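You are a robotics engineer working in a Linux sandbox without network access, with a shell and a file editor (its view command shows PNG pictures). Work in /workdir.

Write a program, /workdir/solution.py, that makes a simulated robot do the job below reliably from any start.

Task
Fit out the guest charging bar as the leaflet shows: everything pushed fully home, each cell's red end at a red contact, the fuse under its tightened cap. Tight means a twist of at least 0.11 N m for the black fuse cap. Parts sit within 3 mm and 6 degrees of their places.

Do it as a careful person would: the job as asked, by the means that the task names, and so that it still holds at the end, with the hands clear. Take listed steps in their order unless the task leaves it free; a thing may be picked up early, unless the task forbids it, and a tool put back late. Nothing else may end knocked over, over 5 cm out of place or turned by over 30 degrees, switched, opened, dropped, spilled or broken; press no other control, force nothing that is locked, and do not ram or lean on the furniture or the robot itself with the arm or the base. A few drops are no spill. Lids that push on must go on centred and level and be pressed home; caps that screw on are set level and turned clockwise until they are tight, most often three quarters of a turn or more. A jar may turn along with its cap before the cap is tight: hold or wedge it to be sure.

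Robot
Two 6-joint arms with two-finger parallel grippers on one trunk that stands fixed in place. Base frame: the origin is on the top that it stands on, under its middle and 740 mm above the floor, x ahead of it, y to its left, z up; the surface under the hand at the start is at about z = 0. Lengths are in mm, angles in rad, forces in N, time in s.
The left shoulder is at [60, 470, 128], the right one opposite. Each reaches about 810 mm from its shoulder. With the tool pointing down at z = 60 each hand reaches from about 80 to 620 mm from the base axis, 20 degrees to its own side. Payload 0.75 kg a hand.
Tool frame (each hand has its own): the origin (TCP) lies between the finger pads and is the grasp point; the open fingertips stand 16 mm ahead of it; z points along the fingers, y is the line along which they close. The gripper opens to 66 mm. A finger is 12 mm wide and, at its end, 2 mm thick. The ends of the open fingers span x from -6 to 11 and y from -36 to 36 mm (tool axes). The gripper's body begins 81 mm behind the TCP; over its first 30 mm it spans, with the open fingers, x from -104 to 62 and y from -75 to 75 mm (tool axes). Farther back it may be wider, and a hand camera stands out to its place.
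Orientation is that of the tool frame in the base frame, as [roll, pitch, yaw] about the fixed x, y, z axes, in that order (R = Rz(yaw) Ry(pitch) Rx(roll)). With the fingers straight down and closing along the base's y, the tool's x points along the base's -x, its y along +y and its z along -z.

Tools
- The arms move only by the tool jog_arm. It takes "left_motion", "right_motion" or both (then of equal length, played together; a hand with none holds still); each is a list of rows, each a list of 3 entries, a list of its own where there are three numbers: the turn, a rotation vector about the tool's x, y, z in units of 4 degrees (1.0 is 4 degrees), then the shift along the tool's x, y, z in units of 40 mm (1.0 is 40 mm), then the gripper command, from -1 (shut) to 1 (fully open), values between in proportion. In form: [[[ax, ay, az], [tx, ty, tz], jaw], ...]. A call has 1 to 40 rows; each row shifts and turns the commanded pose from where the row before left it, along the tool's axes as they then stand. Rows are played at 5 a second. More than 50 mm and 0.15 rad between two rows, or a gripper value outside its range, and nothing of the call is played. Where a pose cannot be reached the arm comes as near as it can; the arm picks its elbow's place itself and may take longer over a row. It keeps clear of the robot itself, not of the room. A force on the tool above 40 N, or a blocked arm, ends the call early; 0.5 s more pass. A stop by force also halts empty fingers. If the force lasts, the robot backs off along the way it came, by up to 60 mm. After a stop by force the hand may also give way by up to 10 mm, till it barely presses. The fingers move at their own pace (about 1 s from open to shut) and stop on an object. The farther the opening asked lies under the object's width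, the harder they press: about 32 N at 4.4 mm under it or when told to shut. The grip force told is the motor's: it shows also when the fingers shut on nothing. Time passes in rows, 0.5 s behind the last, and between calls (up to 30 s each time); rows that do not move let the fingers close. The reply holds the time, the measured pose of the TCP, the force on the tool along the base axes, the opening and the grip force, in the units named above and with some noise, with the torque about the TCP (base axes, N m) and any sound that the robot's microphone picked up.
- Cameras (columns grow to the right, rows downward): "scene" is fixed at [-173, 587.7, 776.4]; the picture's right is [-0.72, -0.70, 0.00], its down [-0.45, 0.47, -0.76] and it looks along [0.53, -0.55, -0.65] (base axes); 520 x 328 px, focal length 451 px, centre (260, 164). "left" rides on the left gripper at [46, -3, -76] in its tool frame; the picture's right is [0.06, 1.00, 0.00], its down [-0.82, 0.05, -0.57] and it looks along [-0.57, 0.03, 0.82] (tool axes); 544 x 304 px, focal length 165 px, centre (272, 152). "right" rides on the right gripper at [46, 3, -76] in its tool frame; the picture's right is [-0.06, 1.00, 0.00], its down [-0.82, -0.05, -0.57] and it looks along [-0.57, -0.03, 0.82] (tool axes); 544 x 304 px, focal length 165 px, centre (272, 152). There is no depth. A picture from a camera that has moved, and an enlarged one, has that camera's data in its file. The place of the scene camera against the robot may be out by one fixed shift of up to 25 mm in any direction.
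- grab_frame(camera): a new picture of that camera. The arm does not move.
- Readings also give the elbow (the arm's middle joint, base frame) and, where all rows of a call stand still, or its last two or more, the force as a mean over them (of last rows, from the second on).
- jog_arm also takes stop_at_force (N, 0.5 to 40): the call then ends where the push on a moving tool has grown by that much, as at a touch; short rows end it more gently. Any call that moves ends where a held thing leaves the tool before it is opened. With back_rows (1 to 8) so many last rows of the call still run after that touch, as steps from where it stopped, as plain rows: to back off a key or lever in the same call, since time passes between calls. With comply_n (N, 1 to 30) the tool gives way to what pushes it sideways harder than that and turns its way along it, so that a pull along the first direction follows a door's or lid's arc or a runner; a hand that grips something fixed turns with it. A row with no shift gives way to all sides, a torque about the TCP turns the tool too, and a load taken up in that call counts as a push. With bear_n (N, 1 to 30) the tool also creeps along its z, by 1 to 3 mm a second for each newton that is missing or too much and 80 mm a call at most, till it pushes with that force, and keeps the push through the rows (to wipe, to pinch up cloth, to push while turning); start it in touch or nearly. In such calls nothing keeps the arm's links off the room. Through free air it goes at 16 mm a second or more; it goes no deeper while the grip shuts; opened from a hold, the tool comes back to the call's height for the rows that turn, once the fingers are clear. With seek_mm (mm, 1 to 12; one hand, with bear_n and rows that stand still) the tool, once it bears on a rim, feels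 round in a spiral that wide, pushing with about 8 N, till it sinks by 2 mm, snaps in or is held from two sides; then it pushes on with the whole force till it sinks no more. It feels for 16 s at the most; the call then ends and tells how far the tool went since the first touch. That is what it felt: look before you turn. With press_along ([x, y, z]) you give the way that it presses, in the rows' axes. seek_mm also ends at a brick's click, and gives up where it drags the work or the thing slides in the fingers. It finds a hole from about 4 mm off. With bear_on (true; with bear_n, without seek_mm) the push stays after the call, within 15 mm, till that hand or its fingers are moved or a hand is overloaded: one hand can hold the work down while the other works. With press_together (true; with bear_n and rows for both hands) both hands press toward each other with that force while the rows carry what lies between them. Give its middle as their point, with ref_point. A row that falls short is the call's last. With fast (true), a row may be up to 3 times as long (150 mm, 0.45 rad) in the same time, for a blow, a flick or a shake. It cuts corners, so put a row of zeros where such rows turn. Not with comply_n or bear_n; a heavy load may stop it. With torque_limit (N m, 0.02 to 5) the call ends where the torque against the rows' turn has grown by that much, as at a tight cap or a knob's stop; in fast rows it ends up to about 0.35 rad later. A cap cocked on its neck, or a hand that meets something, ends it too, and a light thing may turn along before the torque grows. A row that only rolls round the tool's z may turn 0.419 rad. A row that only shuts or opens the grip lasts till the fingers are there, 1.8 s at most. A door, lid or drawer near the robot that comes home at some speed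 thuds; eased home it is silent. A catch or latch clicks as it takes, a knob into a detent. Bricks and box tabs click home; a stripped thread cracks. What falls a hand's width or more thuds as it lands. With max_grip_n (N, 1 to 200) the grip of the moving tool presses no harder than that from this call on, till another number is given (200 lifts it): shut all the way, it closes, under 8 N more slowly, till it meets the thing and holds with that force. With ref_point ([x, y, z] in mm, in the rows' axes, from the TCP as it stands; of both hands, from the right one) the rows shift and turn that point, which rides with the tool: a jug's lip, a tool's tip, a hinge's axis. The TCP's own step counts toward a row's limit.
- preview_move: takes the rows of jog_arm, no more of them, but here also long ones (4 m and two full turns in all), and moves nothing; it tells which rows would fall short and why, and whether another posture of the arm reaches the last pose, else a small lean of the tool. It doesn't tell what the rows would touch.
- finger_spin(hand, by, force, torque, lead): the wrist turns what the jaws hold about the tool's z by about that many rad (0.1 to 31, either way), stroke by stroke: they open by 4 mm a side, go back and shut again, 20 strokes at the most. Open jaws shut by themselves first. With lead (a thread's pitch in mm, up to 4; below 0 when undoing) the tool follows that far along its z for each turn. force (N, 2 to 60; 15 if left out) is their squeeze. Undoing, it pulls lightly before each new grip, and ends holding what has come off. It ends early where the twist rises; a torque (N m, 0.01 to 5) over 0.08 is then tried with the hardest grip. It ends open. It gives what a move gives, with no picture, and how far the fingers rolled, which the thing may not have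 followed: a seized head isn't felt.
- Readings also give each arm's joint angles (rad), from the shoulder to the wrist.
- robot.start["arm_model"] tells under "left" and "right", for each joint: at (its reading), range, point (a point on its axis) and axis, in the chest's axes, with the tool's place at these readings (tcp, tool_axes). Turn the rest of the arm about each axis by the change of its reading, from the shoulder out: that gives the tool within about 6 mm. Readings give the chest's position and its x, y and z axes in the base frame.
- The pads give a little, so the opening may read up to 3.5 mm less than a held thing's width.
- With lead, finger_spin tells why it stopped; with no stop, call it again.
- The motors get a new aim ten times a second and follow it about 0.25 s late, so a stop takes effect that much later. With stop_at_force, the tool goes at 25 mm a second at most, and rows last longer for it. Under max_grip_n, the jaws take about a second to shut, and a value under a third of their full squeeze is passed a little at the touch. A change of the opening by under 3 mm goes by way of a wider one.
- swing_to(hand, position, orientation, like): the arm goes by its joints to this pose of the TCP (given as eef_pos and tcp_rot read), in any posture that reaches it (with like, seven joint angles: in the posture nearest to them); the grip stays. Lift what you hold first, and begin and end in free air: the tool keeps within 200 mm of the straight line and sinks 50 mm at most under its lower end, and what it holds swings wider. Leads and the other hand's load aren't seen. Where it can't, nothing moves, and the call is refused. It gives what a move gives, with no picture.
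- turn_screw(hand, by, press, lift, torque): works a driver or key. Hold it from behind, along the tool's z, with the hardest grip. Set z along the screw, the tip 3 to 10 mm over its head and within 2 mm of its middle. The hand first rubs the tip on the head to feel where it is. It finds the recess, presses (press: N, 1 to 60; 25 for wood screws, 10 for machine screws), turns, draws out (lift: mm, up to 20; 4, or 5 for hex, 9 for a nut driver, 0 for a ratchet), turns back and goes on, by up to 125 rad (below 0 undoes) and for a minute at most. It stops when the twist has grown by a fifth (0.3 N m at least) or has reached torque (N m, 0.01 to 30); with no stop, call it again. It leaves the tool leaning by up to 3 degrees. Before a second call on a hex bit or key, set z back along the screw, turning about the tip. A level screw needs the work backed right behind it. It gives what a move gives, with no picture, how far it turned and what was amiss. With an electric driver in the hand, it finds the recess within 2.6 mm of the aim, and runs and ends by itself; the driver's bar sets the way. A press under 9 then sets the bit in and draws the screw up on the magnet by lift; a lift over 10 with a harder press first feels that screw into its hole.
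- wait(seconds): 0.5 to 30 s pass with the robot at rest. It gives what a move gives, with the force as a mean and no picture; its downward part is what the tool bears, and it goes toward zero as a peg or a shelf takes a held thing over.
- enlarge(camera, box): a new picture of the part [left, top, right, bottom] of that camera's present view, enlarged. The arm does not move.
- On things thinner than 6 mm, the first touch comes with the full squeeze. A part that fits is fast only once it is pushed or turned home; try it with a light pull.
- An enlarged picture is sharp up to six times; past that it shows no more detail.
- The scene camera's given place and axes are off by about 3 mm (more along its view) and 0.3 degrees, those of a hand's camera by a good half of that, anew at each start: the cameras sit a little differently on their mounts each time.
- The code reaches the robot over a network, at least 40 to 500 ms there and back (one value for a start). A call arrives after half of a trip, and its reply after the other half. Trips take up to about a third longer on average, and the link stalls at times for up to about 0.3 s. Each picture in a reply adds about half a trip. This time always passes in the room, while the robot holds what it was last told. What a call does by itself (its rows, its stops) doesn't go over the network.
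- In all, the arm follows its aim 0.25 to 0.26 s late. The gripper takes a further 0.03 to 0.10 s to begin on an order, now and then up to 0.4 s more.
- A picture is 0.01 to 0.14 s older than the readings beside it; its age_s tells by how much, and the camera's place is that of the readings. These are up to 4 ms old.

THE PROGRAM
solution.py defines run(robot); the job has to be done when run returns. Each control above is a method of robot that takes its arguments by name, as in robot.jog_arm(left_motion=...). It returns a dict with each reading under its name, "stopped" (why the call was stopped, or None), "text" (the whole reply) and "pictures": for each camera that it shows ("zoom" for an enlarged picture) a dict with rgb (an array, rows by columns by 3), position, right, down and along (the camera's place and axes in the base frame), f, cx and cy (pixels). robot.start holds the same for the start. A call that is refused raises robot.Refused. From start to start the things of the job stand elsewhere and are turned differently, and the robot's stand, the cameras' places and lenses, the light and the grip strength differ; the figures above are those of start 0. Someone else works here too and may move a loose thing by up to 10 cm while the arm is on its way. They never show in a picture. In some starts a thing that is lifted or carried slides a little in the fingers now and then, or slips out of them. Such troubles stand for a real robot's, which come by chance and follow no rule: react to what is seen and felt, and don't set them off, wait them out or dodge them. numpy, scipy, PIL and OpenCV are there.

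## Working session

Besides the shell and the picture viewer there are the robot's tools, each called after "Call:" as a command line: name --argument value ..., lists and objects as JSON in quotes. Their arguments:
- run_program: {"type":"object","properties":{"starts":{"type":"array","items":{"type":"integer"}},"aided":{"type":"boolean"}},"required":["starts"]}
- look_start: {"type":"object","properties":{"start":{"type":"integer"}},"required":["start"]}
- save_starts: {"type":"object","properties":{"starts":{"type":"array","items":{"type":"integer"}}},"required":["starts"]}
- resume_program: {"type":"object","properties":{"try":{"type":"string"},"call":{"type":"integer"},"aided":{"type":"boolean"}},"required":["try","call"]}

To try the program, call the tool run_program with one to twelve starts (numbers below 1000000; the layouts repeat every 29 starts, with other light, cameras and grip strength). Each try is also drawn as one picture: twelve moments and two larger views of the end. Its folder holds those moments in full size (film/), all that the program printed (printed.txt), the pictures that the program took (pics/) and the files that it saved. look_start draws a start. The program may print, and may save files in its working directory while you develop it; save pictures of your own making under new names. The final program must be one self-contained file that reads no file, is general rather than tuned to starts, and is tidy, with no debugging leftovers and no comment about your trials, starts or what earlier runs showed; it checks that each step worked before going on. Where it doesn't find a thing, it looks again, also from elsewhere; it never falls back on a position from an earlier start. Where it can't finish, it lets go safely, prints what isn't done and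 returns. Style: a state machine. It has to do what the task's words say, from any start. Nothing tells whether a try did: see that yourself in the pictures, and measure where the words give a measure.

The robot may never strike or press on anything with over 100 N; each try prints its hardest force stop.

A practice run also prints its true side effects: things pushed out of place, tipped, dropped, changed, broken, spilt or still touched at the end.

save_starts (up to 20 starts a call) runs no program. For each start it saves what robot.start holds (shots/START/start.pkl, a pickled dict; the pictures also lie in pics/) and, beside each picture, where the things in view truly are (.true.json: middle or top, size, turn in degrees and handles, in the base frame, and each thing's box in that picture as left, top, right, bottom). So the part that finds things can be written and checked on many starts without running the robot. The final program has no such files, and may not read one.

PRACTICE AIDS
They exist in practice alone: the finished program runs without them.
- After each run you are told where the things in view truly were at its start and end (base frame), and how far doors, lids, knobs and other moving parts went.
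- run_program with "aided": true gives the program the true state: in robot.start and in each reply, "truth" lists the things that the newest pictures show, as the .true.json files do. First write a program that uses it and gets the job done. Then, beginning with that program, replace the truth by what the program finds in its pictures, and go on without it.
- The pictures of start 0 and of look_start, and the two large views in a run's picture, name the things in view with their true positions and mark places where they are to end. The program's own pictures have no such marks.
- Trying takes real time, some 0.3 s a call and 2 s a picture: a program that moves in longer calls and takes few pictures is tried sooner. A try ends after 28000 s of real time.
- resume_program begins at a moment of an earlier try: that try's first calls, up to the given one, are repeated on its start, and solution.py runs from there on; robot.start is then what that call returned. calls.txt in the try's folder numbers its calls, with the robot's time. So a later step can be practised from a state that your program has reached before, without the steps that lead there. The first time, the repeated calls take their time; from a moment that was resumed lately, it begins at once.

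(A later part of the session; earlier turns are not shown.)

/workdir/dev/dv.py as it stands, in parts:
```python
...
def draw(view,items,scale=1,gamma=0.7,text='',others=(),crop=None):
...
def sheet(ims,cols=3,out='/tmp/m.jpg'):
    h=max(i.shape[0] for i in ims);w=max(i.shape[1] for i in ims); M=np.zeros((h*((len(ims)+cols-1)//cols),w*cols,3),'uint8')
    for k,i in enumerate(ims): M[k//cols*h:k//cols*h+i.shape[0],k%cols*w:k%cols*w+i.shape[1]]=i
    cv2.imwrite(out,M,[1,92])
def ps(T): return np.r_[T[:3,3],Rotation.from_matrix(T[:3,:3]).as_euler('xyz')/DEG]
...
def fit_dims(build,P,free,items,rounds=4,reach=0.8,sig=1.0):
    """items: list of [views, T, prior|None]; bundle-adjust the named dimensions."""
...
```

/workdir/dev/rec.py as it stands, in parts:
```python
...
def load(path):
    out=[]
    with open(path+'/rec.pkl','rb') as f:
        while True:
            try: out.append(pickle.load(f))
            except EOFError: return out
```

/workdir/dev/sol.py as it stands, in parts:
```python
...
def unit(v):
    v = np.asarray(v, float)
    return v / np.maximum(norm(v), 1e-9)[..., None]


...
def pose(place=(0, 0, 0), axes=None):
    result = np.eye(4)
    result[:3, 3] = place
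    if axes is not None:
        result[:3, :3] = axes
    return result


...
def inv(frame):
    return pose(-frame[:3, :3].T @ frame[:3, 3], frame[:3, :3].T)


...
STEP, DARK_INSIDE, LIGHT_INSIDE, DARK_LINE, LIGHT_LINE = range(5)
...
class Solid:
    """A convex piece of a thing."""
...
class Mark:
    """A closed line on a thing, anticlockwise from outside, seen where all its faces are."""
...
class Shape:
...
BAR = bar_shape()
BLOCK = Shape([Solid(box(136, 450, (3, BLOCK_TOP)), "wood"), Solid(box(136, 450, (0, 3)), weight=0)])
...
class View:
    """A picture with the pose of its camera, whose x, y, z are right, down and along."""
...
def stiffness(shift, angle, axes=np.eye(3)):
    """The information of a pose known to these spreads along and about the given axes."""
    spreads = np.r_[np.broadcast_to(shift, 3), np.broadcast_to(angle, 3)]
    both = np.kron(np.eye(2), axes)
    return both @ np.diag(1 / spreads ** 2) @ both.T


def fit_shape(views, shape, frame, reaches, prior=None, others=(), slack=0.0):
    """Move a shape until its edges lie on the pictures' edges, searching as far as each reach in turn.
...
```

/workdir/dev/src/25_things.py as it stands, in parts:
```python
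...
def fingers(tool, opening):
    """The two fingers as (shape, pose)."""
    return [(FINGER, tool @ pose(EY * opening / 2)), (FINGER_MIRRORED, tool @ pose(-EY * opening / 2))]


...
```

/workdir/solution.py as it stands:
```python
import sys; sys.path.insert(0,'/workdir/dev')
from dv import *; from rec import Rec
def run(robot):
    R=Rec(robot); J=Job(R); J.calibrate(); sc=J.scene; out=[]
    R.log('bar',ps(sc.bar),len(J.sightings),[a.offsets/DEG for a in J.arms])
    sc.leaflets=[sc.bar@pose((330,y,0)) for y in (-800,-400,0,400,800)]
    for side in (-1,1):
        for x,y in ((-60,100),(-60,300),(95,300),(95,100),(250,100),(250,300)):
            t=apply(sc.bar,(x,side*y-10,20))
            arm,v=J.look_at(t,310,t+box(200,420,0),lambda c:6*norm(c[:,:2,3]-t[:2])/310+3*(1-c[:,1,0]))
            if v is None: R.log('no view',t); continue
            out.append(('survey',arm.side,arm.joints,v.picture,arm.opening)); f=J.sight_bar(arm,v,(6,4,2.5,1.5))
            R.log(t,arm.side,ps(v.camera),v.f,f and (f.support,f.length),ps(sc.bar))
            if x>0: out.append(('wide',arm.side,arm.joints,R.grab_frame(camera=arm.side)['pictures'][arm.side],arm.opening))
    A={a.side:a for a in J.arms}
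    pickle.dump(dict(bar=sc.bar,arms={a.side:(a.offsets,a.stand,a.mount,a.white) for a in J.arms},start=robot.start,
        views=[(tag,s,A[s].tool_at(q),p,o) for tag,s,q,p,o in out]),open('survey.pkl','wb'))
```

```bash
cd /workdir/dev; sed 's/  */ /g' ../runs/015_start22/log.txt | cut -c1-140
cat >> dv.py <<'E'
def survey_of(s):
    d=sorted(glob.glob(f'/workdir/runs/*_start{s}/survey.pkl'))[-1]; D=pickle.load(open(d,'rb')); out=[]
    for tag,side,tool,pic,op in D['views']:
        _,_,mount,white=D['arms'][side]; v=View(pic,tool@mount,white,fingers(inv(mount),op)); v.tag=tag; v.side=side; out.append(v)
    return D,out
E
python3 - <<'E'
from dv import *
D,V=survey_of(22)
sheet([draw(v,[],0.8) for v in V if v.tag=='survey']+[draw(v,[],0.8) for v in V if v.tag=='wide'][1::3],3)
E
```

```text
[17 37s] bar [280.64 66.76 0. 0. 0. 0.05] 6 [array([ 0.73, -0.08, 0.16, -1.87, 0. , -3.85]), array([ 0.4 , 0.06, 0.06, -0.77, -0.44, 0.21])]
[19 40s] [220.75 -43.29 20. ] right [221.24 -45.3 332.99 153.42 0.23 85.95] 304.1 (np.float64(0.9543054133884099), np.float64(2316.873568841
[21 43s] [ 221.55 -243.03 20. ] right [ 223.54 -240.64 329.27 154.38 0.79 86.76] 304.1 (np.float64(0.9533403307556388), np.float64(904.28002
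[23 45s] [ 376.41 -242.64 20. ] right [ 373.45 -245.04 333.46 153.94 -0.02 86.58] 309.6 None [281.02 67.24 0. 0. 0. 0.07]
[26 48s] [376.16 -42.64 20. ] right [350.78 -92.69 328.95 149.14 -8.29 87.03] 296.3 (np.float64(0.8968791513394039), np.float64(692.46764816
[29 51s] [531.21 -42.41 20. ] right [437.73 -96.88 315.85 144.61 -16.89 59.72] 293.4 None [281.03 67.18 0. 0. 0. 0.1 ]
[32 54s] [ 531.55 -242.41 20. ] right [ 485.29 -240.73 313. 147. -4.56 56.69] 291.7 None [281.03 67.18 0. 0. 0. 0.1 ]
[36 62s] [220.88 157.07 20. ] left [220.98 160.63 330.09 153.59 -0.53 93.52] 302.2 (np.float64(0.9257143550920696), np.float64(2265.51868684
[38 64s] [220.74 357.12 20. ] left [222.27 354.75 327.63 154.1 0. 93.29] 301.3 (np.float64(0.9188790595140495), np.float64(938.3198144867456
[40 67s] [374.16 357.69 20. ] left [371.62 360.03 331.69 153.97 0.1 93.39] 307.5 None [280.15 67.37 0. 0. 0. 0.2 ]
[43 70s] [374.84 157.69 20. ] left [373.91 159.9 333.19 153.79 -0.62 93.33] 307.5 (np.float64(0.8287807442219198), np.float64(797.4585376882
[46 72s] [529.66 158.37 20. ] left [423.04 158.35 313.27 134.38 0.82 93.58] 272.7 None [279.99 67.45 0. 0. 0. 0.21]
[49 76s] [528.92 358.36 20. ] left [483.22 331.34 322.13 145.4 -4.62 94.12] 285.1 None [279.99 67.45 0. 0. 0. 0.21]
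```

View /tmp/m.jpg

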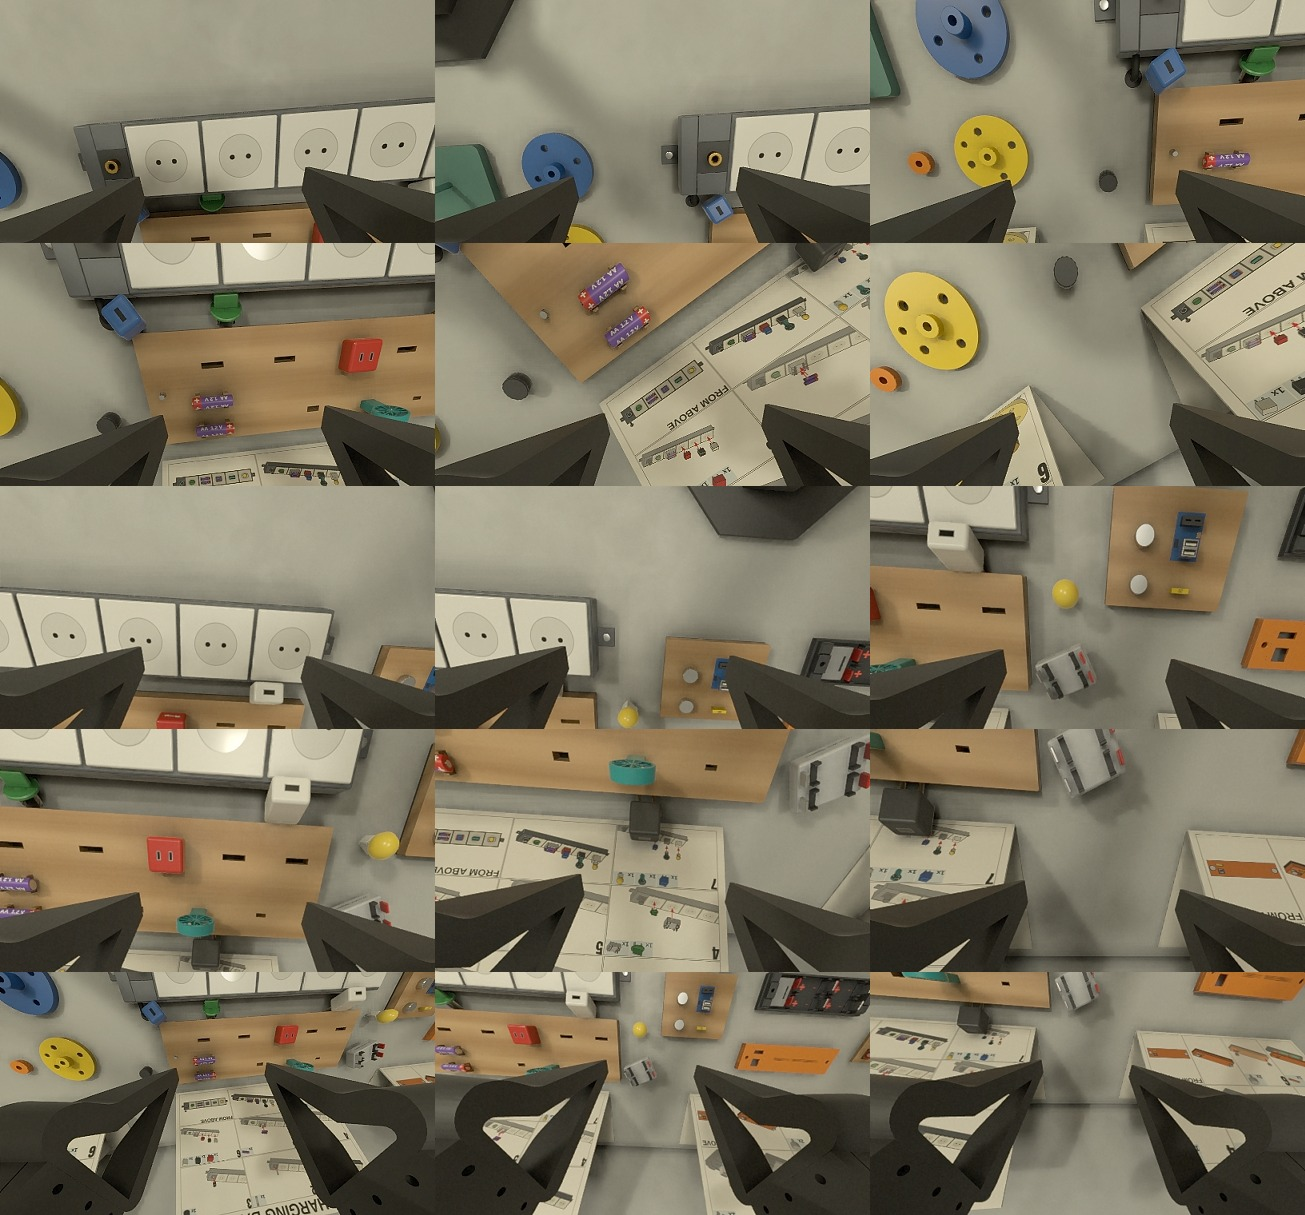

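```bash
cd /workdir; sed -i '/wide/d' solution.py
```

```text
(no output)
```

Call:
run_program --starts '[1,2,3,4,5,6,8,9,10,11,12,13]'

```text
start 1: the program ran to its end; ended at 66 s after 42 calls; force stops 0; side effects: none; picture: runs/016_start1/film.png
truly, at the start (base frame, mm): white usb charger middle [314.0, 283.0, 13.0], turned 179.0 degrees; black usb charger middle [295.0, 153.0, 28.0], turned -90.0 degrees; red travel adaptor middle [348.0, 50.0, 29.0], turned 90.0 degrees; silver battery charger middle [348.0, -40.0, 34.0], turned 90.0 degrees; green blanking plug middle [428.0, -289.0, 19.0], turned -39.0 degrees; yellow night light middle [416.0, 165.0, 45.0], turned 90.0 degrees; teal mini fan middle [416.0, 85.0, 55.0], turned 90.0 degrees; blue flat-pin charger middle [416.0, 5.0, 31.0], turned 90.0 degrees; purple cell middle [389.0, -135.0, 35.0], turned -90.0 degrees; purple cell middle [429.0, -152.0, 35.0], turned -90.0 degrees; black fuse cap middle [489.0, -297.0, 13.0], turned 14.0 degrees; plug block middle [378.0, 10.0, 18.0], turned -90.0 degrees; charging bar leaflet middle [578.0, -19.0, 133.0], turned -89.0 degrees; yellow disc middle [370.0, -420.0, 13.0], turned -70.0 degrees; thumb screw middle [268.0, 363.0, 19.0], turned 90.0 degrees; thumb screw middle [312.0, 363.0, 19.0], turned 90.0 degrees
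truly, at the end (base frame, mm): white usb charger middle [314.0, 283.0, 13.0], turned 179.0 degrees; black usb charger middle [295.0, 153.0, 28.0], turned -90.0 degrees; red travel adaptor middle [348.0, 50.0, 29.0], turned 90.0 degrees; silver battery charger middle [348.0, -40.0, 34.0], turned 90.0 degrees; green blanking plug middle [428.0, -289.0, 19.0], turned -39.0 degrees; yellow night light middle [416.0, 165.0, 45.0], turned 90.0 degrees; teal mini fan middle [416.0, 85.0, 55.0], turned 90.0 degrees; blue flat-pin charger middle [416.0, 5.0, 31.0], turned 90.0 degrees; purple cell middle [389.0, -135.0, 35.0], turned -90.0 degrees; purple cell middle [429.0, -152.0, 35.0], turned -90.0 degrees; black fuse cap middle [489.0, -297.0, 13.0], turned 14.0 degrees; blue disc middle [240.0, -420.0, 16.0], turned -70.0 degrees; winder foot middle [250.0, -590.0, 58.0], turned -90.0 degrees; orange bearing ring middle [375.0, -515.0, 6.0], turned 90.0 degrees; yellow disc middle [370.0, -420.0, 13.0], turned -70.0 degrees; thumb screw middle [312.0, 363.0, 19.0], turned 90.0 degrees

start 2: the program ran to its end; ended at 68 s after 42 calls; force stops 0; side effects: none; picture: runs/016_start2/film.png
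truly, at the start (base frame, mm): ceramic fuse middle [378.0, -245.0, 20.0], turned 90.0 degrees; white usb charger middle [348.0, 150.0, 35.0], turned 90.0 degrees; black usb charger middle [403.0, 236.0, 13.0], turned -15.0 degrees; red travel adaptor middle [302.0, 14.0, 28.0], turned -123.0 degrees; silver battery charger middle [333.0, -309.0, 23.0], turned -87.0 degrees; green blanking plug middle [451.0, -334.0, 19.0], turned -118.0 degrees; yellow night light middle [465.0, 192.0, 30.0], turned -53.0 degrees; teal mini fan middle [416.0, 35.0, 55.0], turned 90.0 degrees; blue flat-pin charger middle [297.0, 83.0, 25.0], turned -90.0 degrees; purple cell middle [395.0, -226.0, 33.0], turned -76.0 degrees; purple cell middle [460.0, -185.0, 7.0], turned 89.0 degrees; black fuse cap middle [387.0, -333.0, 13.0], turned 165.0 degrees; plug block middle [378.0, -40.0, 18.0], turned -90.0 degrees; charging bar leaflet middle [566.0, -57.0, 133.0], turned -91.0 degrees; thumb screw middle [312.0, 313.0, 19.0], turned 90.0 degrees; thumb screw middle [268.0, 313.0, 19.0], turned 90.0 degrees
truly, at the end (base frame, mm): ceramic fuse middle [378.0, -245.0, 20.0], turned 90.0 degrees; white usb charger middle [348.0, 150.0, 35.0], turned 90.0 degrees; black usb charger middle [403.0, 236.0, 13.0], turned -15.0 degrees; red travel adaptor middle [302.0, 14.0, 28.0], turned -123.0 degrees; silver battery charger middle [333.0, -309.0, 23.0], turned -87.0 degrees; green blanking plug middle [451.0, -334.0, 19.0], turned -118.0 degrees; yellow night light middle [465.0, 192.0, 30.0], turned -53.0 degrees; teal mini fan middle [416.0, 35.0, 55.0], turned 90.0 degrees; blue flat-pin charger middle [297.0, 83.0, 25.0], turned -90.0 degrees; purple cell middle [395.0, -226.0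, 33.0], turned -76.0 degrees; purple cell middle [460.0, -185.0, 7.0], turned 89.0 degrees; black fuse cap middle [387.0, -333.0, 13.0], turned 165.0 degrees; blue disc middle [240.0, -470.0, 16.0], turned -70.0 degrees; thumb screw middle [312.0, 313.0, 19.0], turned 90.0 degrees; yellow disc middle [370.0, -470.0, 13.0], turned -70.0 degrees; yellow fuse middle [316.0, 359.0, 23.0], turned -90.0 degrees

start 3: the program ran to its end; ended at 66 s after 42 calls; force stops 0; side effects: none; picture: runs/016_start3/film.png
truly, at the start (base frame, mm): ceramic fuse middle [393.0, -164.0, 20.0], turned 90.0 degrees; white usb charger middle [442.0, 312.0, 13.0], turned -77.0 degrees; black usb charger middle [299.0, 189.0, 20.0], turned -92.0 degrees; red travel adaptor middle [362.0, 81.0, 29.0], turned 90.0 degrees; silver battery charger middle [362.0, -9.0, 34.0], turned 90.0 degrees; green blanking plug middle [155.0, -149.0, 19.0], turned -49.0 degrees; yellow night light middle [352.0, 311.0, 30.0], turned 107.0 degrees; teal mini fan middle [430.0, 116.0, 55.0], turned 90.0 degrees; blue flat-pin charger middle [291.0, 251.0, 23.0], turned -86.0 degrees; purple cell middle [404.0, -104.0, 35.0], turned -90.0 degrees; purple cell middle [442.0, -104.0, 35.0], turned 90.0 degrees; black fuse cap middle [347.0, -267.0, 13.0], turned -6.0 degrees; plug block middle [392.0, 41.0, 18.0], turned -90.0 degrees; thumb screw middle [312.0, 413.0, 19.0], turned 90.0 degrees; charging bar leaflet middle [578.0, 11.0, 133.0], turned -91.0 degrees; thumb screw middle [268.0, 413.0, 19.0], turned 90.0 degrees
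truly, at the end (base frame, mm): ceramic fuse middle [393.0, -164.0, 20.0], turned 90.0 degrees; white usb charger middle [442.0, 312.0, 13.0], turned -77.0 degrees; black usb charger middle [299.0, 189.0, 20.0], turned -92.0 degrees; red travel adaptor middle [362.0, 81.0, 29.0], turned 90.0 degrees; silver battery charger middle [362.0, -9.0, 34.0], turned 90.0 degrees; green blanking plug middle [155.0, -149.0, 19.0], turned -49.0 degrees; yellow night light middle [352.0, 311.0, 30.0], turned 107.0 degrees; teal mini fan middle [430.0, 116.0, 55.0], turned 90.0 degrees; blue flat-pin charger middle [291.0, 251.0, 23.0], turned -86.0 degrees; purple cell middle [404.0, -104.0, 35.0], turned -90.0 degrees; purple cell middle [442.0, -104.0, 35.0], turned 90.0 degrees; black fuse cap middle [347.0, -267.0, 13.0], turned -6.0 degrees; winder foot middle [250.0, -540.0, 58.0], turned -90.0 degrees; blue disc middle [240.0, -370.0, 16.0], turned -70.0 degrees; thumb screw middle [312.0, 413.0, 19.0], turned 90.0 degrees; orange bearing ring middle [375.0, -465.0, 6.0], turned 90.0 degrees

start 4: the program ran to its end; ended at 75 s after 42 calls; force stops 0; side effects: none; picture: runs/016_start4/film.png
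truly, at the start (base frame, mm): ceramic fuse middle [378.0, -245.0, 20.0], turned 90.0 degrees; white usb charger middle [332.0, 225.0, 13.0], turned -17.0 degrees; black usb charger middle [348.0, 75.0, 35.0], turned 90.0 degrees; red travel adaptor middle [348.0, 0.0, 29.0], turned 90.0 degrees; silver battery charger middle [348.0, -90.0, 34.0], turned 90.0 degrees; green blanking plug middle [426.0, -348.0, 19.0], turned -29.0 degrees; yellow night light middle [426.0, 196.0, 30.0], turned 31.0 degrees; teal mini fan middle [416.0, 35.0, 55.0], turned 90.0 degrees; blue flat-pin charger middle [297.0, 173.0, 29.0], turned 30.0 degrees; purple cell middle [389.0, -185.0, 35.0], turned -90.0 degrees; purple cell middle [427.0, -185.0, 35.0], turned 90.0 degrees; black fuse cap middle [313.0, -373.0, 13.0], turned 123.0 degrees; plug block middle [378.0, -40.0, 18.0], turned -90.0 degrees; charging bar leaflet middle [579.0, -60.0, 133.0], turned -90.0 degrees; yellow disc middle [370.0, -470.0, 13.0], turned -70.0 degrees; thumb screw middle [312.0, 313.0, 19.0], turned 90.0 degrees
truly, at the end (base frame, mm): ceramic fuse middle [378.0, -245.0, 20.0], turned 90.0 degrees; white usb charger middle [332.0, 225.0, 13.0], turned -17.0 degrees; black usb charger middle [348.0, 75.0, 35.0], turned 90.0 degrees; red travel adaptor middle [348.0, 0.0, 29.0], turned 90.0 degrees; silver battery charger middle [348.0, -90.0, 34.0], turned 90.0 degrees; green blanking plug middle [426.0, -348.0, 19.0], turned -29.0 degrees; yellow night light middle [426.0, 196.0, 30.0], turned 31.0 degrees; teal mini fan middle [416.0, 35.0, 55.0], turned 90.0 degrees; blue flat-pin charger middle [297.0, 173.0, 29.0], turned 30.0 degrees; purple cell middle [389.0, -185.0, 35.0],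 turned -90.0 degrees; purple cell middle [427.0, -185.0, 35.0], turned 90.0 degrees; black fuse cap middle [313.0, -373.0, 13.0], turned 123.0 degrees; blue disc middle [240.0, -470.0, 16.0], turned -70.0 degrees; thumb screw middle [312.0, 313.0, 19.0], turned 90.0 degrees; yellow disc middle [370.0, -470.0, 13.0], turned -70.0 degrees; winder foot middle [250.0, -640.0, 58.0], turned -90.0 degrees

start 5: the program ran to its end; ended at 65 s after 42 calls; force stops 0; side effects: none; picture: runs/016_start5/film.png
truly, at the start (base frame, mm): white usb charger middle [349.0, 320.0, 13.0], turned -146.0 degrees; black usb charger middle [469.0, 344.0, 13.0], turned 31.0 degrees; red travel adaptor middle [414.0, 80.0, 29.0], turned 89.0 degrees; silver battery charger middle [412.0, -10.0, 34.0], turned 89.0 degrees; green blanking plug middle [409.0, -100.0, 24.0], turned 89.0 degrees; yellow night light middle [348.0, 180.0, 12.0], turned -15.0 degrees; teal mini fan middle [482.0, 114.0, 55.0], turned 89.0 degrees; blue flat-pin charger middle [481.0, 34.0, 31.0], turned 89.0 degrees; purple cell middle [451.0, -106.0, 35.0], turned -91.0 degrees; purple cell middle [489.0, -124.0, 35.0], turned 97.0 degrees; black fuse cap middle [403.0, -280.0, 13.0], turned -67.0 degrees; plug block middle [443.0, 40.0, 18.0], turned -91.0 degrees; blue disc middle [290.0, -370.0, 16.0], turned -70.0 degrees; yellow disc middle [420.0, -370.0, 13.0], turned -70.0 degrees; charging bar leaflet middle [630.0, 45.0, 133.0], turned -89.0 degrees; thumb screw middle [318.0, 413.0, 19.0], turned 90.0 degrees
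truly, at the end (base frame, mm): white usb charger middle [349.0, 320.0, 13.0], turned -146.0 degrees; black usb charger middle [469.0, 344.0, 13.0], turned 31.0 degrees; red travel adaptor middle [414.0, 80.0, 29.0], turned 89.0 degrees; silver battery charger middle [412.0, -10.0, 34.0], turned 89.0 degrees; green blanking plug middle [409.0, -100.0, 24.0], turned 89.0 degrees; yellow night light middle [348.0, 180.0, 12.0], turned -15.0 degrees; teal mini fan middle [482.0, 114.0, 55.0], turned 89.0 degrees; blue flat-pin charger middle [481.0, 34.0, 31.0], turned 89.0 degrees; black fuse cap middle [403.0, -280.0, 13.0], turned -67.0 degrees; winder foot middle [300.0, -540.0, 58.0], turned -90.0 degrees; blue disc middle [290.0, -370.0, 16.0], turned -70.0 degrees; thumb screw middle [362.0, 413.0, 19.0], turned 90.0 degrees; yellow fuse middle [366.0, 459.0, 23.0], turned -90.0 degrees; thumb screw middle [318.0, 413.0, 19.0], turned 90.0 degrees; orange bearing ring middle [425.0, -465.0, 6.0], turned 90.0 degrees; small parts block middle [330.0, 445.0, 10.0], turned -90.0 degrees

start 6: the program ran to its end; ended at 63 s after 42 calls; force stops 0; side effects: none; picture: runs/016_start6/film.png
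truly, at the start (base frame, mm): ceramic fuse middle [428.0, -195.0, 20.0], turned 90.0 degrees; white usb charger middle [384.0, 283.0, 13.0], turned -81.0 degrees; black usb charger middle [347.0, 28.0, 31.0], turned -111.0 degrees; red travel adaptor middle [458.0, 282.0, 18.0], turned -7.0 degrees; silver battery charger middle [398.0, -40.0, 34.0], turned 90.0 degrees; yellow night light middle [341.0, 103.0, 30.0], turned -8.0 degrees; teal mini fan middle [466.0, 85.0, 55.0], turned 90.0 degrees; blue flat-pin charger middle [347.0, -123.0, 25.0], turned -90.0 degrees; purple cell middle [439.0, -135.0, 35.0], turned -90.0 degrees; purple cell middle [478.0, -173.0, 33.0], turned -90.0 degrees; black fuse cap middle [388.0, -321.0, 13.0], turned 74.0 degrees; plug block middle [428.0, 10.0, 18.0], turned -90.0 degrees; thumb screw middle [318.0, 363.0, 19.0], turned 90.0 degrees; thumb screw middle [362.0, 363.0, 19.0], turned 90.0 degrees; charging bar leaflet middle [616.0, -4.0, 133.0], turned -92.0 degrees; circuit board middle [316.0, 409.0, 24.0], turned -90.0 degrees
truly, at the end (base frame, mm): ceramic fuse middle [428.0, -195.0, 20.0], turned 90.0 degrees; white usb charger middle [384.0, 283.0, 13.0], turned -81.0 degrees; black usb charger middle [347.0, 28.0, 31.0], turned -111.0 degrees; red travel adaptor middle [458.0, 282.0, 18.0], turned -7.0 degrees; silver battery charger middle [398.0, -40.0, 34.0], turned 90.0 degrees; green blanking plug middle [470.0, -286.0, 19.0], turned -6.0 degrees; yellow night light middle [341.0, 103.0, 30.0], turned -8.0 degrees; teal mini fan middle [466.0, 85.0, 55.0], turned 90.0 degrees; blue flat-pin charger middle [347.0, -123.0, 25.0], turned -90.0 degrees; purple cell middle [439.0, -135.0, 35.0],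 turned -90.0 degrees; purple cell middle [478.0, -173.0, 33.0], turned -90.0 degrees; black fuse cap middle [388.0, -321.0, 13.0], turned 74.0 degrees; blue disc middle [290.0, -420.0, 16.0], turned -70.0 degrees; thumb screw middle [362.0, 363.0, 19.0], turned 90.0 degrees; winder foot middle [300.0, -590.0, 58.0], turned -90.0 degrees; yellow fuse middle [366.0, 409.0, 23.0], turned -90.0 degrees

start 8: the program ran to its end; ended at 67 s after 44 calls; force stops 0; side effects: none; picture: runs/016_start8/film.png
truly, at the start (base frame, mm): ceramic fuse middle [378.0, -295.0, 20.0], turned 90.0 degrees; white usb charger middle [348.0, 100.0, 35.0], turned 90.0 degrees; black usb charger middle [297.0, 194.0, 13.0], turned -2.0 degrees; red travel adaptor middle [348.0, -50.0, 29.0], turned 90.0 degrees; silver battery charger middle [348.0, -140.0, 34.0], turned 90.0 degrees; green blanking plug middle [294.0, -289.0, 21.0], turned 160.0 degrees; yellow night light middle [290.0, 40.0, 30.0], turned 34.0 degrees; teal mini fan middle [416.0, -15.0, 55.0], turned 90.0 degrees; blue flat-pin charger middle [416.0, -95.0, 31.0], turned 90.0 degrees; purple cell middle [390.0, -235.0, 35.0], turned -90.0 degrees; purple cell middle [428.0, -235.0, 35.0], turned 90.0 degrees; black fuse cap middle [438.0, -408.0, 13.0], turned 35.0 degrees; plug block middle [378.0, -90.0, 18.0], turned -90.0 degrees; thumb screw middle [312.0, 263.0, 19.0], turned 90.0 degrees; thumb screw middle [268.0, 263.0, 19.0], turned 90.0 degrees; charging bar leaflet middle [574.0, -141.0, 133.0], turned -88.0 degrees
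truly, at the end (base frame, mm): ceramic fuse middle [378.0, -295.0, 20.0], turned 90.0 degrees; white usb charger middle [348.0, 100.0, 35.0], turned 90.0 degrees; black usb charger middle [297.0, 194.0, 13.0], turned -2.0 degrees; red travel adaptor middle [348.0, -50.0, 29.0], turned 90.0 degrees; silver battery charger middle [348.0, -140.0, 34.0], turned 90.0 degrees; green blanking plug middle [294.0, -289.0, 21.0], turned 160.0 degrees; yellow night light middle [290.0, 40.0, 30.0], turned 34.0 degrees; teal mini fan middle [416.0, -15.0, 55.0], turned 90.0 degrees; blue flat-pin charger middle [416.0, -95.0, 31.0], turned 90.0 degrees; purple cell middle [390.0, -235.0, 35.0], turned -90.0 degrees; purple cell middle [428.0, -235.0, 35.0], turned 90.0 degrees; black fuse cap middle [438.0, -408.0, 13.0], turned 35.0 degrees; blue disc middle [240.0, -520.0, 16.0], turned -70.0 degrees; thumb screw middle [312.0, 263.0, 19.0], turned 90.0 degrees; yellow fuse middle [316.0, 309.0, 23.0], turned -90.0 degrees; yellow disc middle [370.0, -520.0, 13.0], turned -70.0 degrees

start 9: the program ran to its end; ended at 76 s after 42 calls; force stops 0; side effects: none; picture: runs/016_start9/film.png
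truly, at the start (base frame, mm): ceramic fuse middle [378.0, -245.0, 20.0], turned 90.0 degrees; white usb charger middle [330.0, 232.0, 13.0], turned 101.0 degrees; black usb charger middle [465.0, 221.0, 13.0], turned -110.0 degrees; red travel adaptor middle [348.0, 0.0, 29.0], turned 90.0 degrees; silver battery charger middle [348.0, -90.0, 34.0], turned 90.0 degrees; green blanking plug middle [382.0, -344.0, 19.0], turned 19.0 degrees; yellow night light middle [296.0, -8.0, 26.0], turned -92.0 degrees; teal mini fan middle [416.0, 35.0, 55.0], turned 90.0 degrees; blue flat-pin charger middle [468.0, -49.0, 20.0], turned 179.0 degrees; purple cell middle [390.0, -185.0, 35.0], turned -90.0 degrees; purple cell middle [428.0, -185.0, 35.0], turned 90.0 degrees; black fuse cap middle [464.0, -396.0, 13.0], turned 8.0 degrees; plug block middle [378.0, -40.0, 18.0], turned -90.0 degrees; yellow disc middle [370.0, -470.0, 13.0], turned -70.0 degrees; charging bar leaflet middle [581.0, -74.0, 133.0], turned -90.0 degrees; orange bearing ring middle [375.0, -565.0, 6.0], turned 90.0 degrees
truly, at the end (base frame, mm): ceramic fuse middle [378.0, -245.0, 20.0], turned 90.0 degrees; white usb charger middle [330.0, 232.0, 13.0], turned 101.0 degrees; black usb charger middle [465.0, 221.0, 13.0], turned -110.0 degrees; red travel adaptor middle [348.0, 0.0, 29.0], turned 90.0 degrees; silver battery charger middle [348.0, -90.0, 34.0], turned 90.0 degrees; green blanking plug middle [382.0, -344.0, 19.0], turned 19.0 degrees; yellow night light middle [296.0, -8.0, 26.0], turned -92.0 degrees; teal mini fan middle [416.0, 35.0, 55.0], turned 90.0 degrees; blue flat-pin charger middle [468.0, -49.0, 20.0], turned 179.0 degrees; purple cell middle [390.0, -185.0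, 35.0], turned -90.0 degrees; purple cell middle [428.0, -185.0, 35.0], turned 90.0 degrees; black fuse cap middle [464.0, -396.0, 13.0], turned 8.0 degrees; blue disc middle [240.0, -470.0, 16.0], turned -70.0 degrees; thumb screw middle [312.0, 313.0, 19.0], turned 90.0 degrees; yellow fuse middle [316.0, 359.0, 23.0], turned -90.0 degrees; yellow disc middle [370.0, -470.0, 13.0], turned -70.0 degrees

start 10: the program ran to its end; ended at 66 s after 42 calls; force stops 0; side effects: none; picture: runs/016_start10/film.png
truly, at the start (base frame, mm): ceramic fuse middle [428.0, -245.0, 20.0], turned 90.0 degrees; white usb charger middle [356.0, 228.0, 13.0], turned -110.0 degrees; black usb charger middle [349.0, 117.0, 34.0], turned 27.0 degrees; red travel adaptor middle [398.0, 0.0, 29.0], turned 90.0 degrees; silver battery charger middle [398.0, -90.0, 34.0], turned 90.0 degrees; green blanking plug middle [228.0, -360.0, 19.0], turned -123.0 degrees; yellow night light middle [428.0, 245.0, 30.0], turned -135.0 degrees; teal mini fan middle [466.0, 35.0, 55.0], turned 90.0 degrees; blue flat-pin charger middle [508.0, 200.0, 23.0], turned -88.0 degrees; purple cell middle [440.0, -185.0, 35.0], turned -90.0 degrees; purple cell middle [478.0, -185.0, 35.0], turned 90.0 degrees; black fuse cap middle [540.0, -308.0, 13.0], turned 177.0 degrees; plug block middle [428.0, -40.0, 18.0], turned -90.0 degrees; thumb screw middle [362.0, 313.0, 19.0], turned 90.0 degrees; charging bar leaflet middle [617.0, -48.0, 133.0], turned -88.0 degrees; thumb screw middle [318.0, 313.0, 19.0], turned 90.0 degrees
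truly, at the end (base frame, mm): ceramic fuse middle [428.0, -245.0, 20.0], turned 90.0 degrees; white usb charger middle [356.0, 228.0, 13.0], turned -110.0 degrees; black usb charger middle [349.0, 117.0, 34.0], turned 27.0 degrees; red travel adaptor middle [398.0, 0.0, 29.0], turned 90.0 degrees; silver battery charger middle [398.0, -90.0, 34.0], turned 90.0 degrees; green blanking plug middle [228.0, -360.0, 19.0], turned -123.0 degrees; yellow night light middle [428.0, 245.0, 30.0], turned -135.0 degrees; teal mini fan middle [466.0, 35.0, 55.0], turned 90.0 degrees; blue flat-pin charger middle [508.0, 200.0, 23.0], turned -88.0 degrees; purple cell middle [440.0, -185.0, 35.0], turned -90.0 degrees; purple cell middle [478.0, -185.0, 35.0], turned 90.0 degrees; black fuse cap middle [540.0, -308.0, 13.0], turned 177.0 degrees; blue disc middle [290.0, -470.0, 16.0], turned -70.0 degrees; thumb screw middle [362.0, 313.0, 19.0], turned 90.0 degrees; yellow fuse middle [366.0, 359.0, 23.0], turned -90.0 degrees; winder foot middle [300.0, -640.0, 58.0], turned -90.0 degrees

start 11: the program ran to its end; ended at 65 s after 42 calls; force stops 0; side effects: none; picture: runs/016_start11/film.png
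truly, at the start (base frame, mm): ceramic fuse middle [378.0, -195.0, 20.0], turned 90.0 degrees; white usb charger middle [389.0, 292.0, 13.0], turned -87.0 degrees; black usb charger middle [348.0, 125.0, 35.0], turned 90.0 degrees; red travel adaptor middle [348.0, 50.0, 29.0], turned 90.0 degrees; silver battery charger middle [348.0, -40.0, 34.0], turned 90.0 degrees; green blanking plug middle [383.0, -316.0, 19.0], turned -55.0 degrees; yellow night light middle [297.0, 228.0, 30.0], turned 128.0 degrees; teal mini fan middle [416.0, 85.0, 55.0], turned 90.0 degrees; blue flat-pin charger middle [416.0, 5.0, 31.0], turned 90.0 degrees; purple cell middle [390.0, -135.0, 35.0], turned -90.0 degrees; purple cell middle [428.0, -135.0, 35.0], turned 90.0 degrees; black fuse cap middle [395.0, -248.0, 13.0], turned -5.0 degrees; plug block middle [378.0, 10.0, 18.0], turned -90.0 degrees; charging bar leaflet middle [563.0, 30.0, 133.0], turned -90.0 degrees; thumb screw middle [312.0, 363.0, 19.0], turned 90.0 degrees; thumb screw middle [268.0, 363.0, 19.0], turned 90.0 degrees
truly, at the end (base frame, mm): ceramic fuse middle [378.0, -195.0, 20.0], turned 90.0 degrees; white usb charger middle [389.0, 292.0, 13.0], turned -87.0 degrees; black usb charger middle [348.0, 125.0, 35.0], turned 90.0 degrees; red travel adaptor middle [348.0, 50.0, 29.0], turned 90.0 degrees; silver battery charger middle [348.0, -40.0, 34.0], turned 90.0 degrees; green blanking plug middle [383.0, -316.0, 19.0], turned -55.0 degrees; yellow night light middle [297.0, 228.0, 30.0], turned 128.0 degrees; teal mini fan middle [416.0, 85.0, 55.0], turned 90.0 degrees; blue flat-pin charger middle [416.0, 5.0, 31.0], turned 90.0 degrees; purple cell middle [390.0, -135.0, 35.0], turned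 -90.0 degrees; purple cell middle [428.0, -135.0, 35.0], turned 90.0 degrees; black fuse cap middle [395.0, -248.0, 13.0], turned -5.0 degrees; blue disc middle [240.0, -420.0, 16.0], turned -70.0 degrees; winder foot middle [250.0, -590.0, 58.0], turned -90.0 degrees; thumb screw middle [312.0, 363.0, 19.0], turned 90.0 degrees; orange bearing ring middle [375.0, -515.0, 6.0], turned 90.0 degrees

start 12: the program ran to its end; ended at 79 s after 42 calls; force stops 0; side effects: none; picture: runs/016_start12/film.png
truly, at the start (base frame, mm): ceramic fuse middle [378.0, -245.0, 20.0], turned 90.0 degrees; white usb charger middle [386.0, 235.0, 13.0], turned -95.0 degrees; black usb charger middle [198.0, 229.0, 13.0], turned -162.0 degrees; red travel adaptor middle [348.0, 0.0, 29.0], turned 90.0 degrees; silver battery charger middle [348.0, -90.0, 34.0], turned 90.0 degrees; green blanking plug middle [294.0, -181.0, 14.0], turned -87.0 degrees; yellow night light middle [291.0, 175.0, 30.0], turned 19.0 degrees; teal mini fan middle [416.0, 35.0, 55.0], turned 90.0 degrees; blue flat-pin charger middle [292.0, 9.0, 23.0], turned 84.0 degrees; purple cell middle [389.0, -185.0, 35.0], turned -90.0 degrees; purple cell middle [427.0, -185.0, 35.0], turned 90.0 degrees; black fuse cap middle [397.0, -301.0, 13.0], turned 173.0 degrees; plug block middle [378.0, -40.0, 18.0], turned -90.0 degrees; charging bar leaflet middle [567.0, -57.0, 133.0], turned -92.0 degrees; thumb screw middle [312.0, 313.0, 19.0], turned 90.0 degrees; thumb screw middle [268.0, 313.0, 19.0], turned 90.0 degrees
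truly, at the end (base frame, mm): ceramic fuse middle [378.0, -245.0, 20.0], turned 90.0 degrees; white usb charger middle [386.0, 235.0, 13.0], turned -95.0 degrees; black usb charger middle [198.0, 229.0, 13.0], turned -162.0 degrees; red travel adaptor middle [348.0, 0.0, 29.0], turned 90.0 degrees; silver battery charger middle [348.0, -90.0, 34.0], turned 90.0 degrees; green blanking plug middle [294.0, -181.0, 14.0], turned -87.0 degrees; yellow night light middle [291.0, 175.0, 30.0], turned 19.0 degrees; teal mini fan middle [416.0, 35.0, 55.0], turned 90.0 degrees; blue flat-pin charger middle [292.0, 9.0, 23.0], turned 84.0 degrees; purple cell middle [389.0, -185.0, 35.0], turned -90.0 degrees; purple cell middle [427.0, -185.0, 35.0], turned 90.0 degrees; black fuse cap middle [397.0, -301.0, 13.0], turned 173.0 degrees; blue disc middle [240.0, -470.0, 16.0], turned -70.0 degrees; thumb screw middle [312.0, 313.0, 19.0], turned 90.0 degrees; yellow disc middle [370.0, -470.0, 13.0], turned -70.0 degrees; winder foot middle [250.0, -640.0, 58.0], turned -90.0 degrees

start 13: the program ran to its end; ended at 72 s after 42 calls; force stops 0; side effects: none; picture: runs/016_start13/film.png
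truly, at the start (base frame, mm): ceramic fuse middle [428.0, -295.0, 20.0], turned 89.0 degrees; white usb charger middle [574.0, 153.0, 13.0], turned -48.0 degrees; black usb charger middle [346.0, -13.0, 27.0], turned 90.0 degrees; red travel adaptor middle [402.0, 175.0, 24.0], turned 98.0 degrees; silver battery charger middle [399.0, -140.0, 34.0], turned 89.0 degrees; green blanking plug middle [572.0, -395.0, 19.0], turned 108.0 degrees; yellow night light middle [469.0, 64.0, 45.0], turned 89.0 degrees; teal mini fan middle [469.0, -16.0, 55.0], turned 89.0 degrees; blue flat-pin charger middle [488.0, -361.0, 14.0], turned 166.0 degrees; purple cell middle [440.0, -235.0, 35.0], turned -91.0 degrees; purple cell middle [478.0, -236.0, 35.0], turned 89.0 degrees; thumb screw middle [362.0, 263.0, 19.0], turned 90.0 degrees; thumb screw middle [318.0, 263.0, 19.0], turned 90.0 degrees; plug block middle [430.0, -90.0, 18.0], turned -91.0 degrees; yellow fuse middle [366.0, 309.0, 23.0], turned -90.0 degrees; small parts block middle [330.0, 295.0, 10.0], turned -90.0 degrees
truly, at the end (base frame, mm): ceramic fuse middle [428.0, -295.0, 20.0], turned 89.0 degrees; white usb charger middle [574.0, 153.0, 13.0], turned -48.0 degrees; black usb charger middle [346.0, -13.0, 27.0], turned 90.0 degrees; red travel adaptor middle [402.0, 175.0, 24.0], turned 98.0 degrees; silver battery charger middle [399.0, -140.0, 34.0], turned 89.0 degrees; green blanking plug middle [572.0, -395.0, 19.0], turned 108.0 degrees; yellow night light middle [469.0, 64.0, 45.0], turned 89.0 degrees; teal mini fan middle [469.0, -16.0, 55.0], turned 89.0 degrees; blue flat-pin charger middle [488.0, -361.0, 14.0], turned 166.0 degrees; purple cell middle [440.0, -235.0, 35.0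], turned -91.0 degrees; purple cell middle [478.0, -236.0, 35.0], turned 89.0 degrees; black fuse cap middle [219.0, -290.0, 13.0], turned -144.0 degrees; blue disc middle [290.0, -520.0, 16.0], turned -70.0 degrees; thumb screw middle [362.0, 263.0, 19.0], turned 90.0 degrees; yellow fuse middle [366.0, 309.0, 23.0], turned -90.0 degrees; thumb screw middle [318.0, 263.0, 19.0], turned 90.0 degrees
```

```bash
cd /workdir/dev; cat > t_leaf.py <<'E'
from dv import *
def leaf(w=210.,xt=0.,zt=265.,zb=1.):
    face=np.array([(-97,w,zb),(-97,-w,zb),(xt,-w,zt),(xt,w,zt)])
    n=unit(np.cross(face[1]-face[0],face[2]-face[1]))
    return Shape([Solid(np.vstack([face-n*.3,[(97,w,0),(97,-w,0)]]),weight=0)],[Mark(face,(n,),LIGHT_INSIDE)])
items=[]; B=[]
for s,(x,y) in {22:(629,40),1:(578,-19),2:(566,-57),5:(630,45),9:(581,-74),10:(617,-48)}.items():
    D,V=survey_of(s); V=[v for v in V if v.tag=='survey']; T=pose((x,y,0)); pr=(T,stiffness((30,30,.5),(.002,.002,.05)))
    for xt in (0,20,38):
        f=fit_shape(V,leaf(xt=xt),T,(20,12,8,5,3,2),pr); print(s,xt,ps(f.frame),round(f.support,2),int(f.length))
    items.append([V,f.frame,pr])
    T=D['bar']@pose((146,-6,0)); f=fit_shape(V,BLOCK,T,(20,12,8,5,3,2),(T,stiffness((30,30,1),(.002,.002,.05))),[(BAR,D['bar'])]); print(' block',ps(inv(D['bar'])@f.frame),round(f.support,2),int(f.length),ps(D['bar'])); B.append(f.frame)
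P=fit_dims(leaf,dict(w=210.,xt=10.),['w','xt'],items,6,4,20)
sheet([draw(items[k][0][j],[(leaf(**P),items[k][1]),(BLOCK,B[k])],0.8) for k in (0,3) for j in (4,5,10)],3)
E
python3 t_leaf.py
```

```text
22 0 [630.61  40.82   0.49  -0.     0.08   0.14] 0.64 1748
22 20 [630.66  40.92   0.31  -0.03   0.1    0.13] 0.66 1777
22 38 [630.79  41.05  -0.27   0.13   0.26   0.19] 0.73 1790
 block [147.91  -7.49  -1.27  -0.1   -0.05   0.  ] 0.78 3266 [279.99  67.45   0.     0.     0.     0.21]
1 0 [580.15 -18.38   0.32   0.09   0.08   1.1 ] 0.64 1846
1 20 [580.16 -18.33   0.19   0.18   0.14   1.11] 0.69 1834
1 38 [580.03 -18.02   0.33   0.12   0.24   1.08] 0.78 1821
 block [148.25  -7.76  -1.02  -0.06  -0.12  -0.11] 0.75 3337 [229.22  16.6    0.     0.     0.     0.38]
2 0 [566.58 -59.81   1.76   0.01   0.2   -1.43] 0.6 1823
2 20 [566.67 -59.58   1.47   0.01   0.22  -1.43] 0.63 1841
2 38 [566.69 -59.5    1.17   0.09   0.34  -1.42] 0.68 1874
 block [148.    -7.75  -1.18  -0.03  -0.04  -0.06] 0.75 3326 [229.6  -34.49   0.     0.     0.     0.1 ]
5 0 [632.9   43.77  -0.01   0.07   0.03   0.41] 0.57 1769
5 20 [632.93  43.78  -0.15   0.07   0.06   0.41] 0.59 1788
5 38 [633.05  43.81  -0.73   0.3    0.22   0.48] 0.67 1804
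 block [163.1  -27.45  -2.97   0.16  -0.1   -1.53] 0.72 3419 [281.36  66.02   0.     0.     0.     0.13]
9 0 [586.83 -72.64   0.98   0.38   0.15  -0.02] 0.6 1820
9 20 [586.89 -72.1    0.82   0.33   0.15  -0.03] 0.64 1817
9 38 [586.96 -71.73   0.57   0.16   0.16  -0.07] 0.67 1822
 block [148.    -7.8   -1.99   0.12  -0.06  -0.08] 0.69 3325 [234.29 -30.76   0.     0.     0.     0.36]
10 0 [621.62 -49.48   0.94   0.22   0.13   2.29] 0.63 1902
10 20 [621.69 -49.02   0.59   0.27   0.17   2.3 ] 0.67 1882
10 38 [621.66 -48.62   0.47   0.12   0.25   2.26] 0.75 1862
 block [149.04  -7.47  -1.22   0.01  -0.08   0.07] 0.65 3482 [281.65 -33.18   0.     0.     0.    -0.01]
w=209.97(0.02) xt=52.67(0.45) sup [0.83 0.83 0.8  0.77 0.73 0.83]
```

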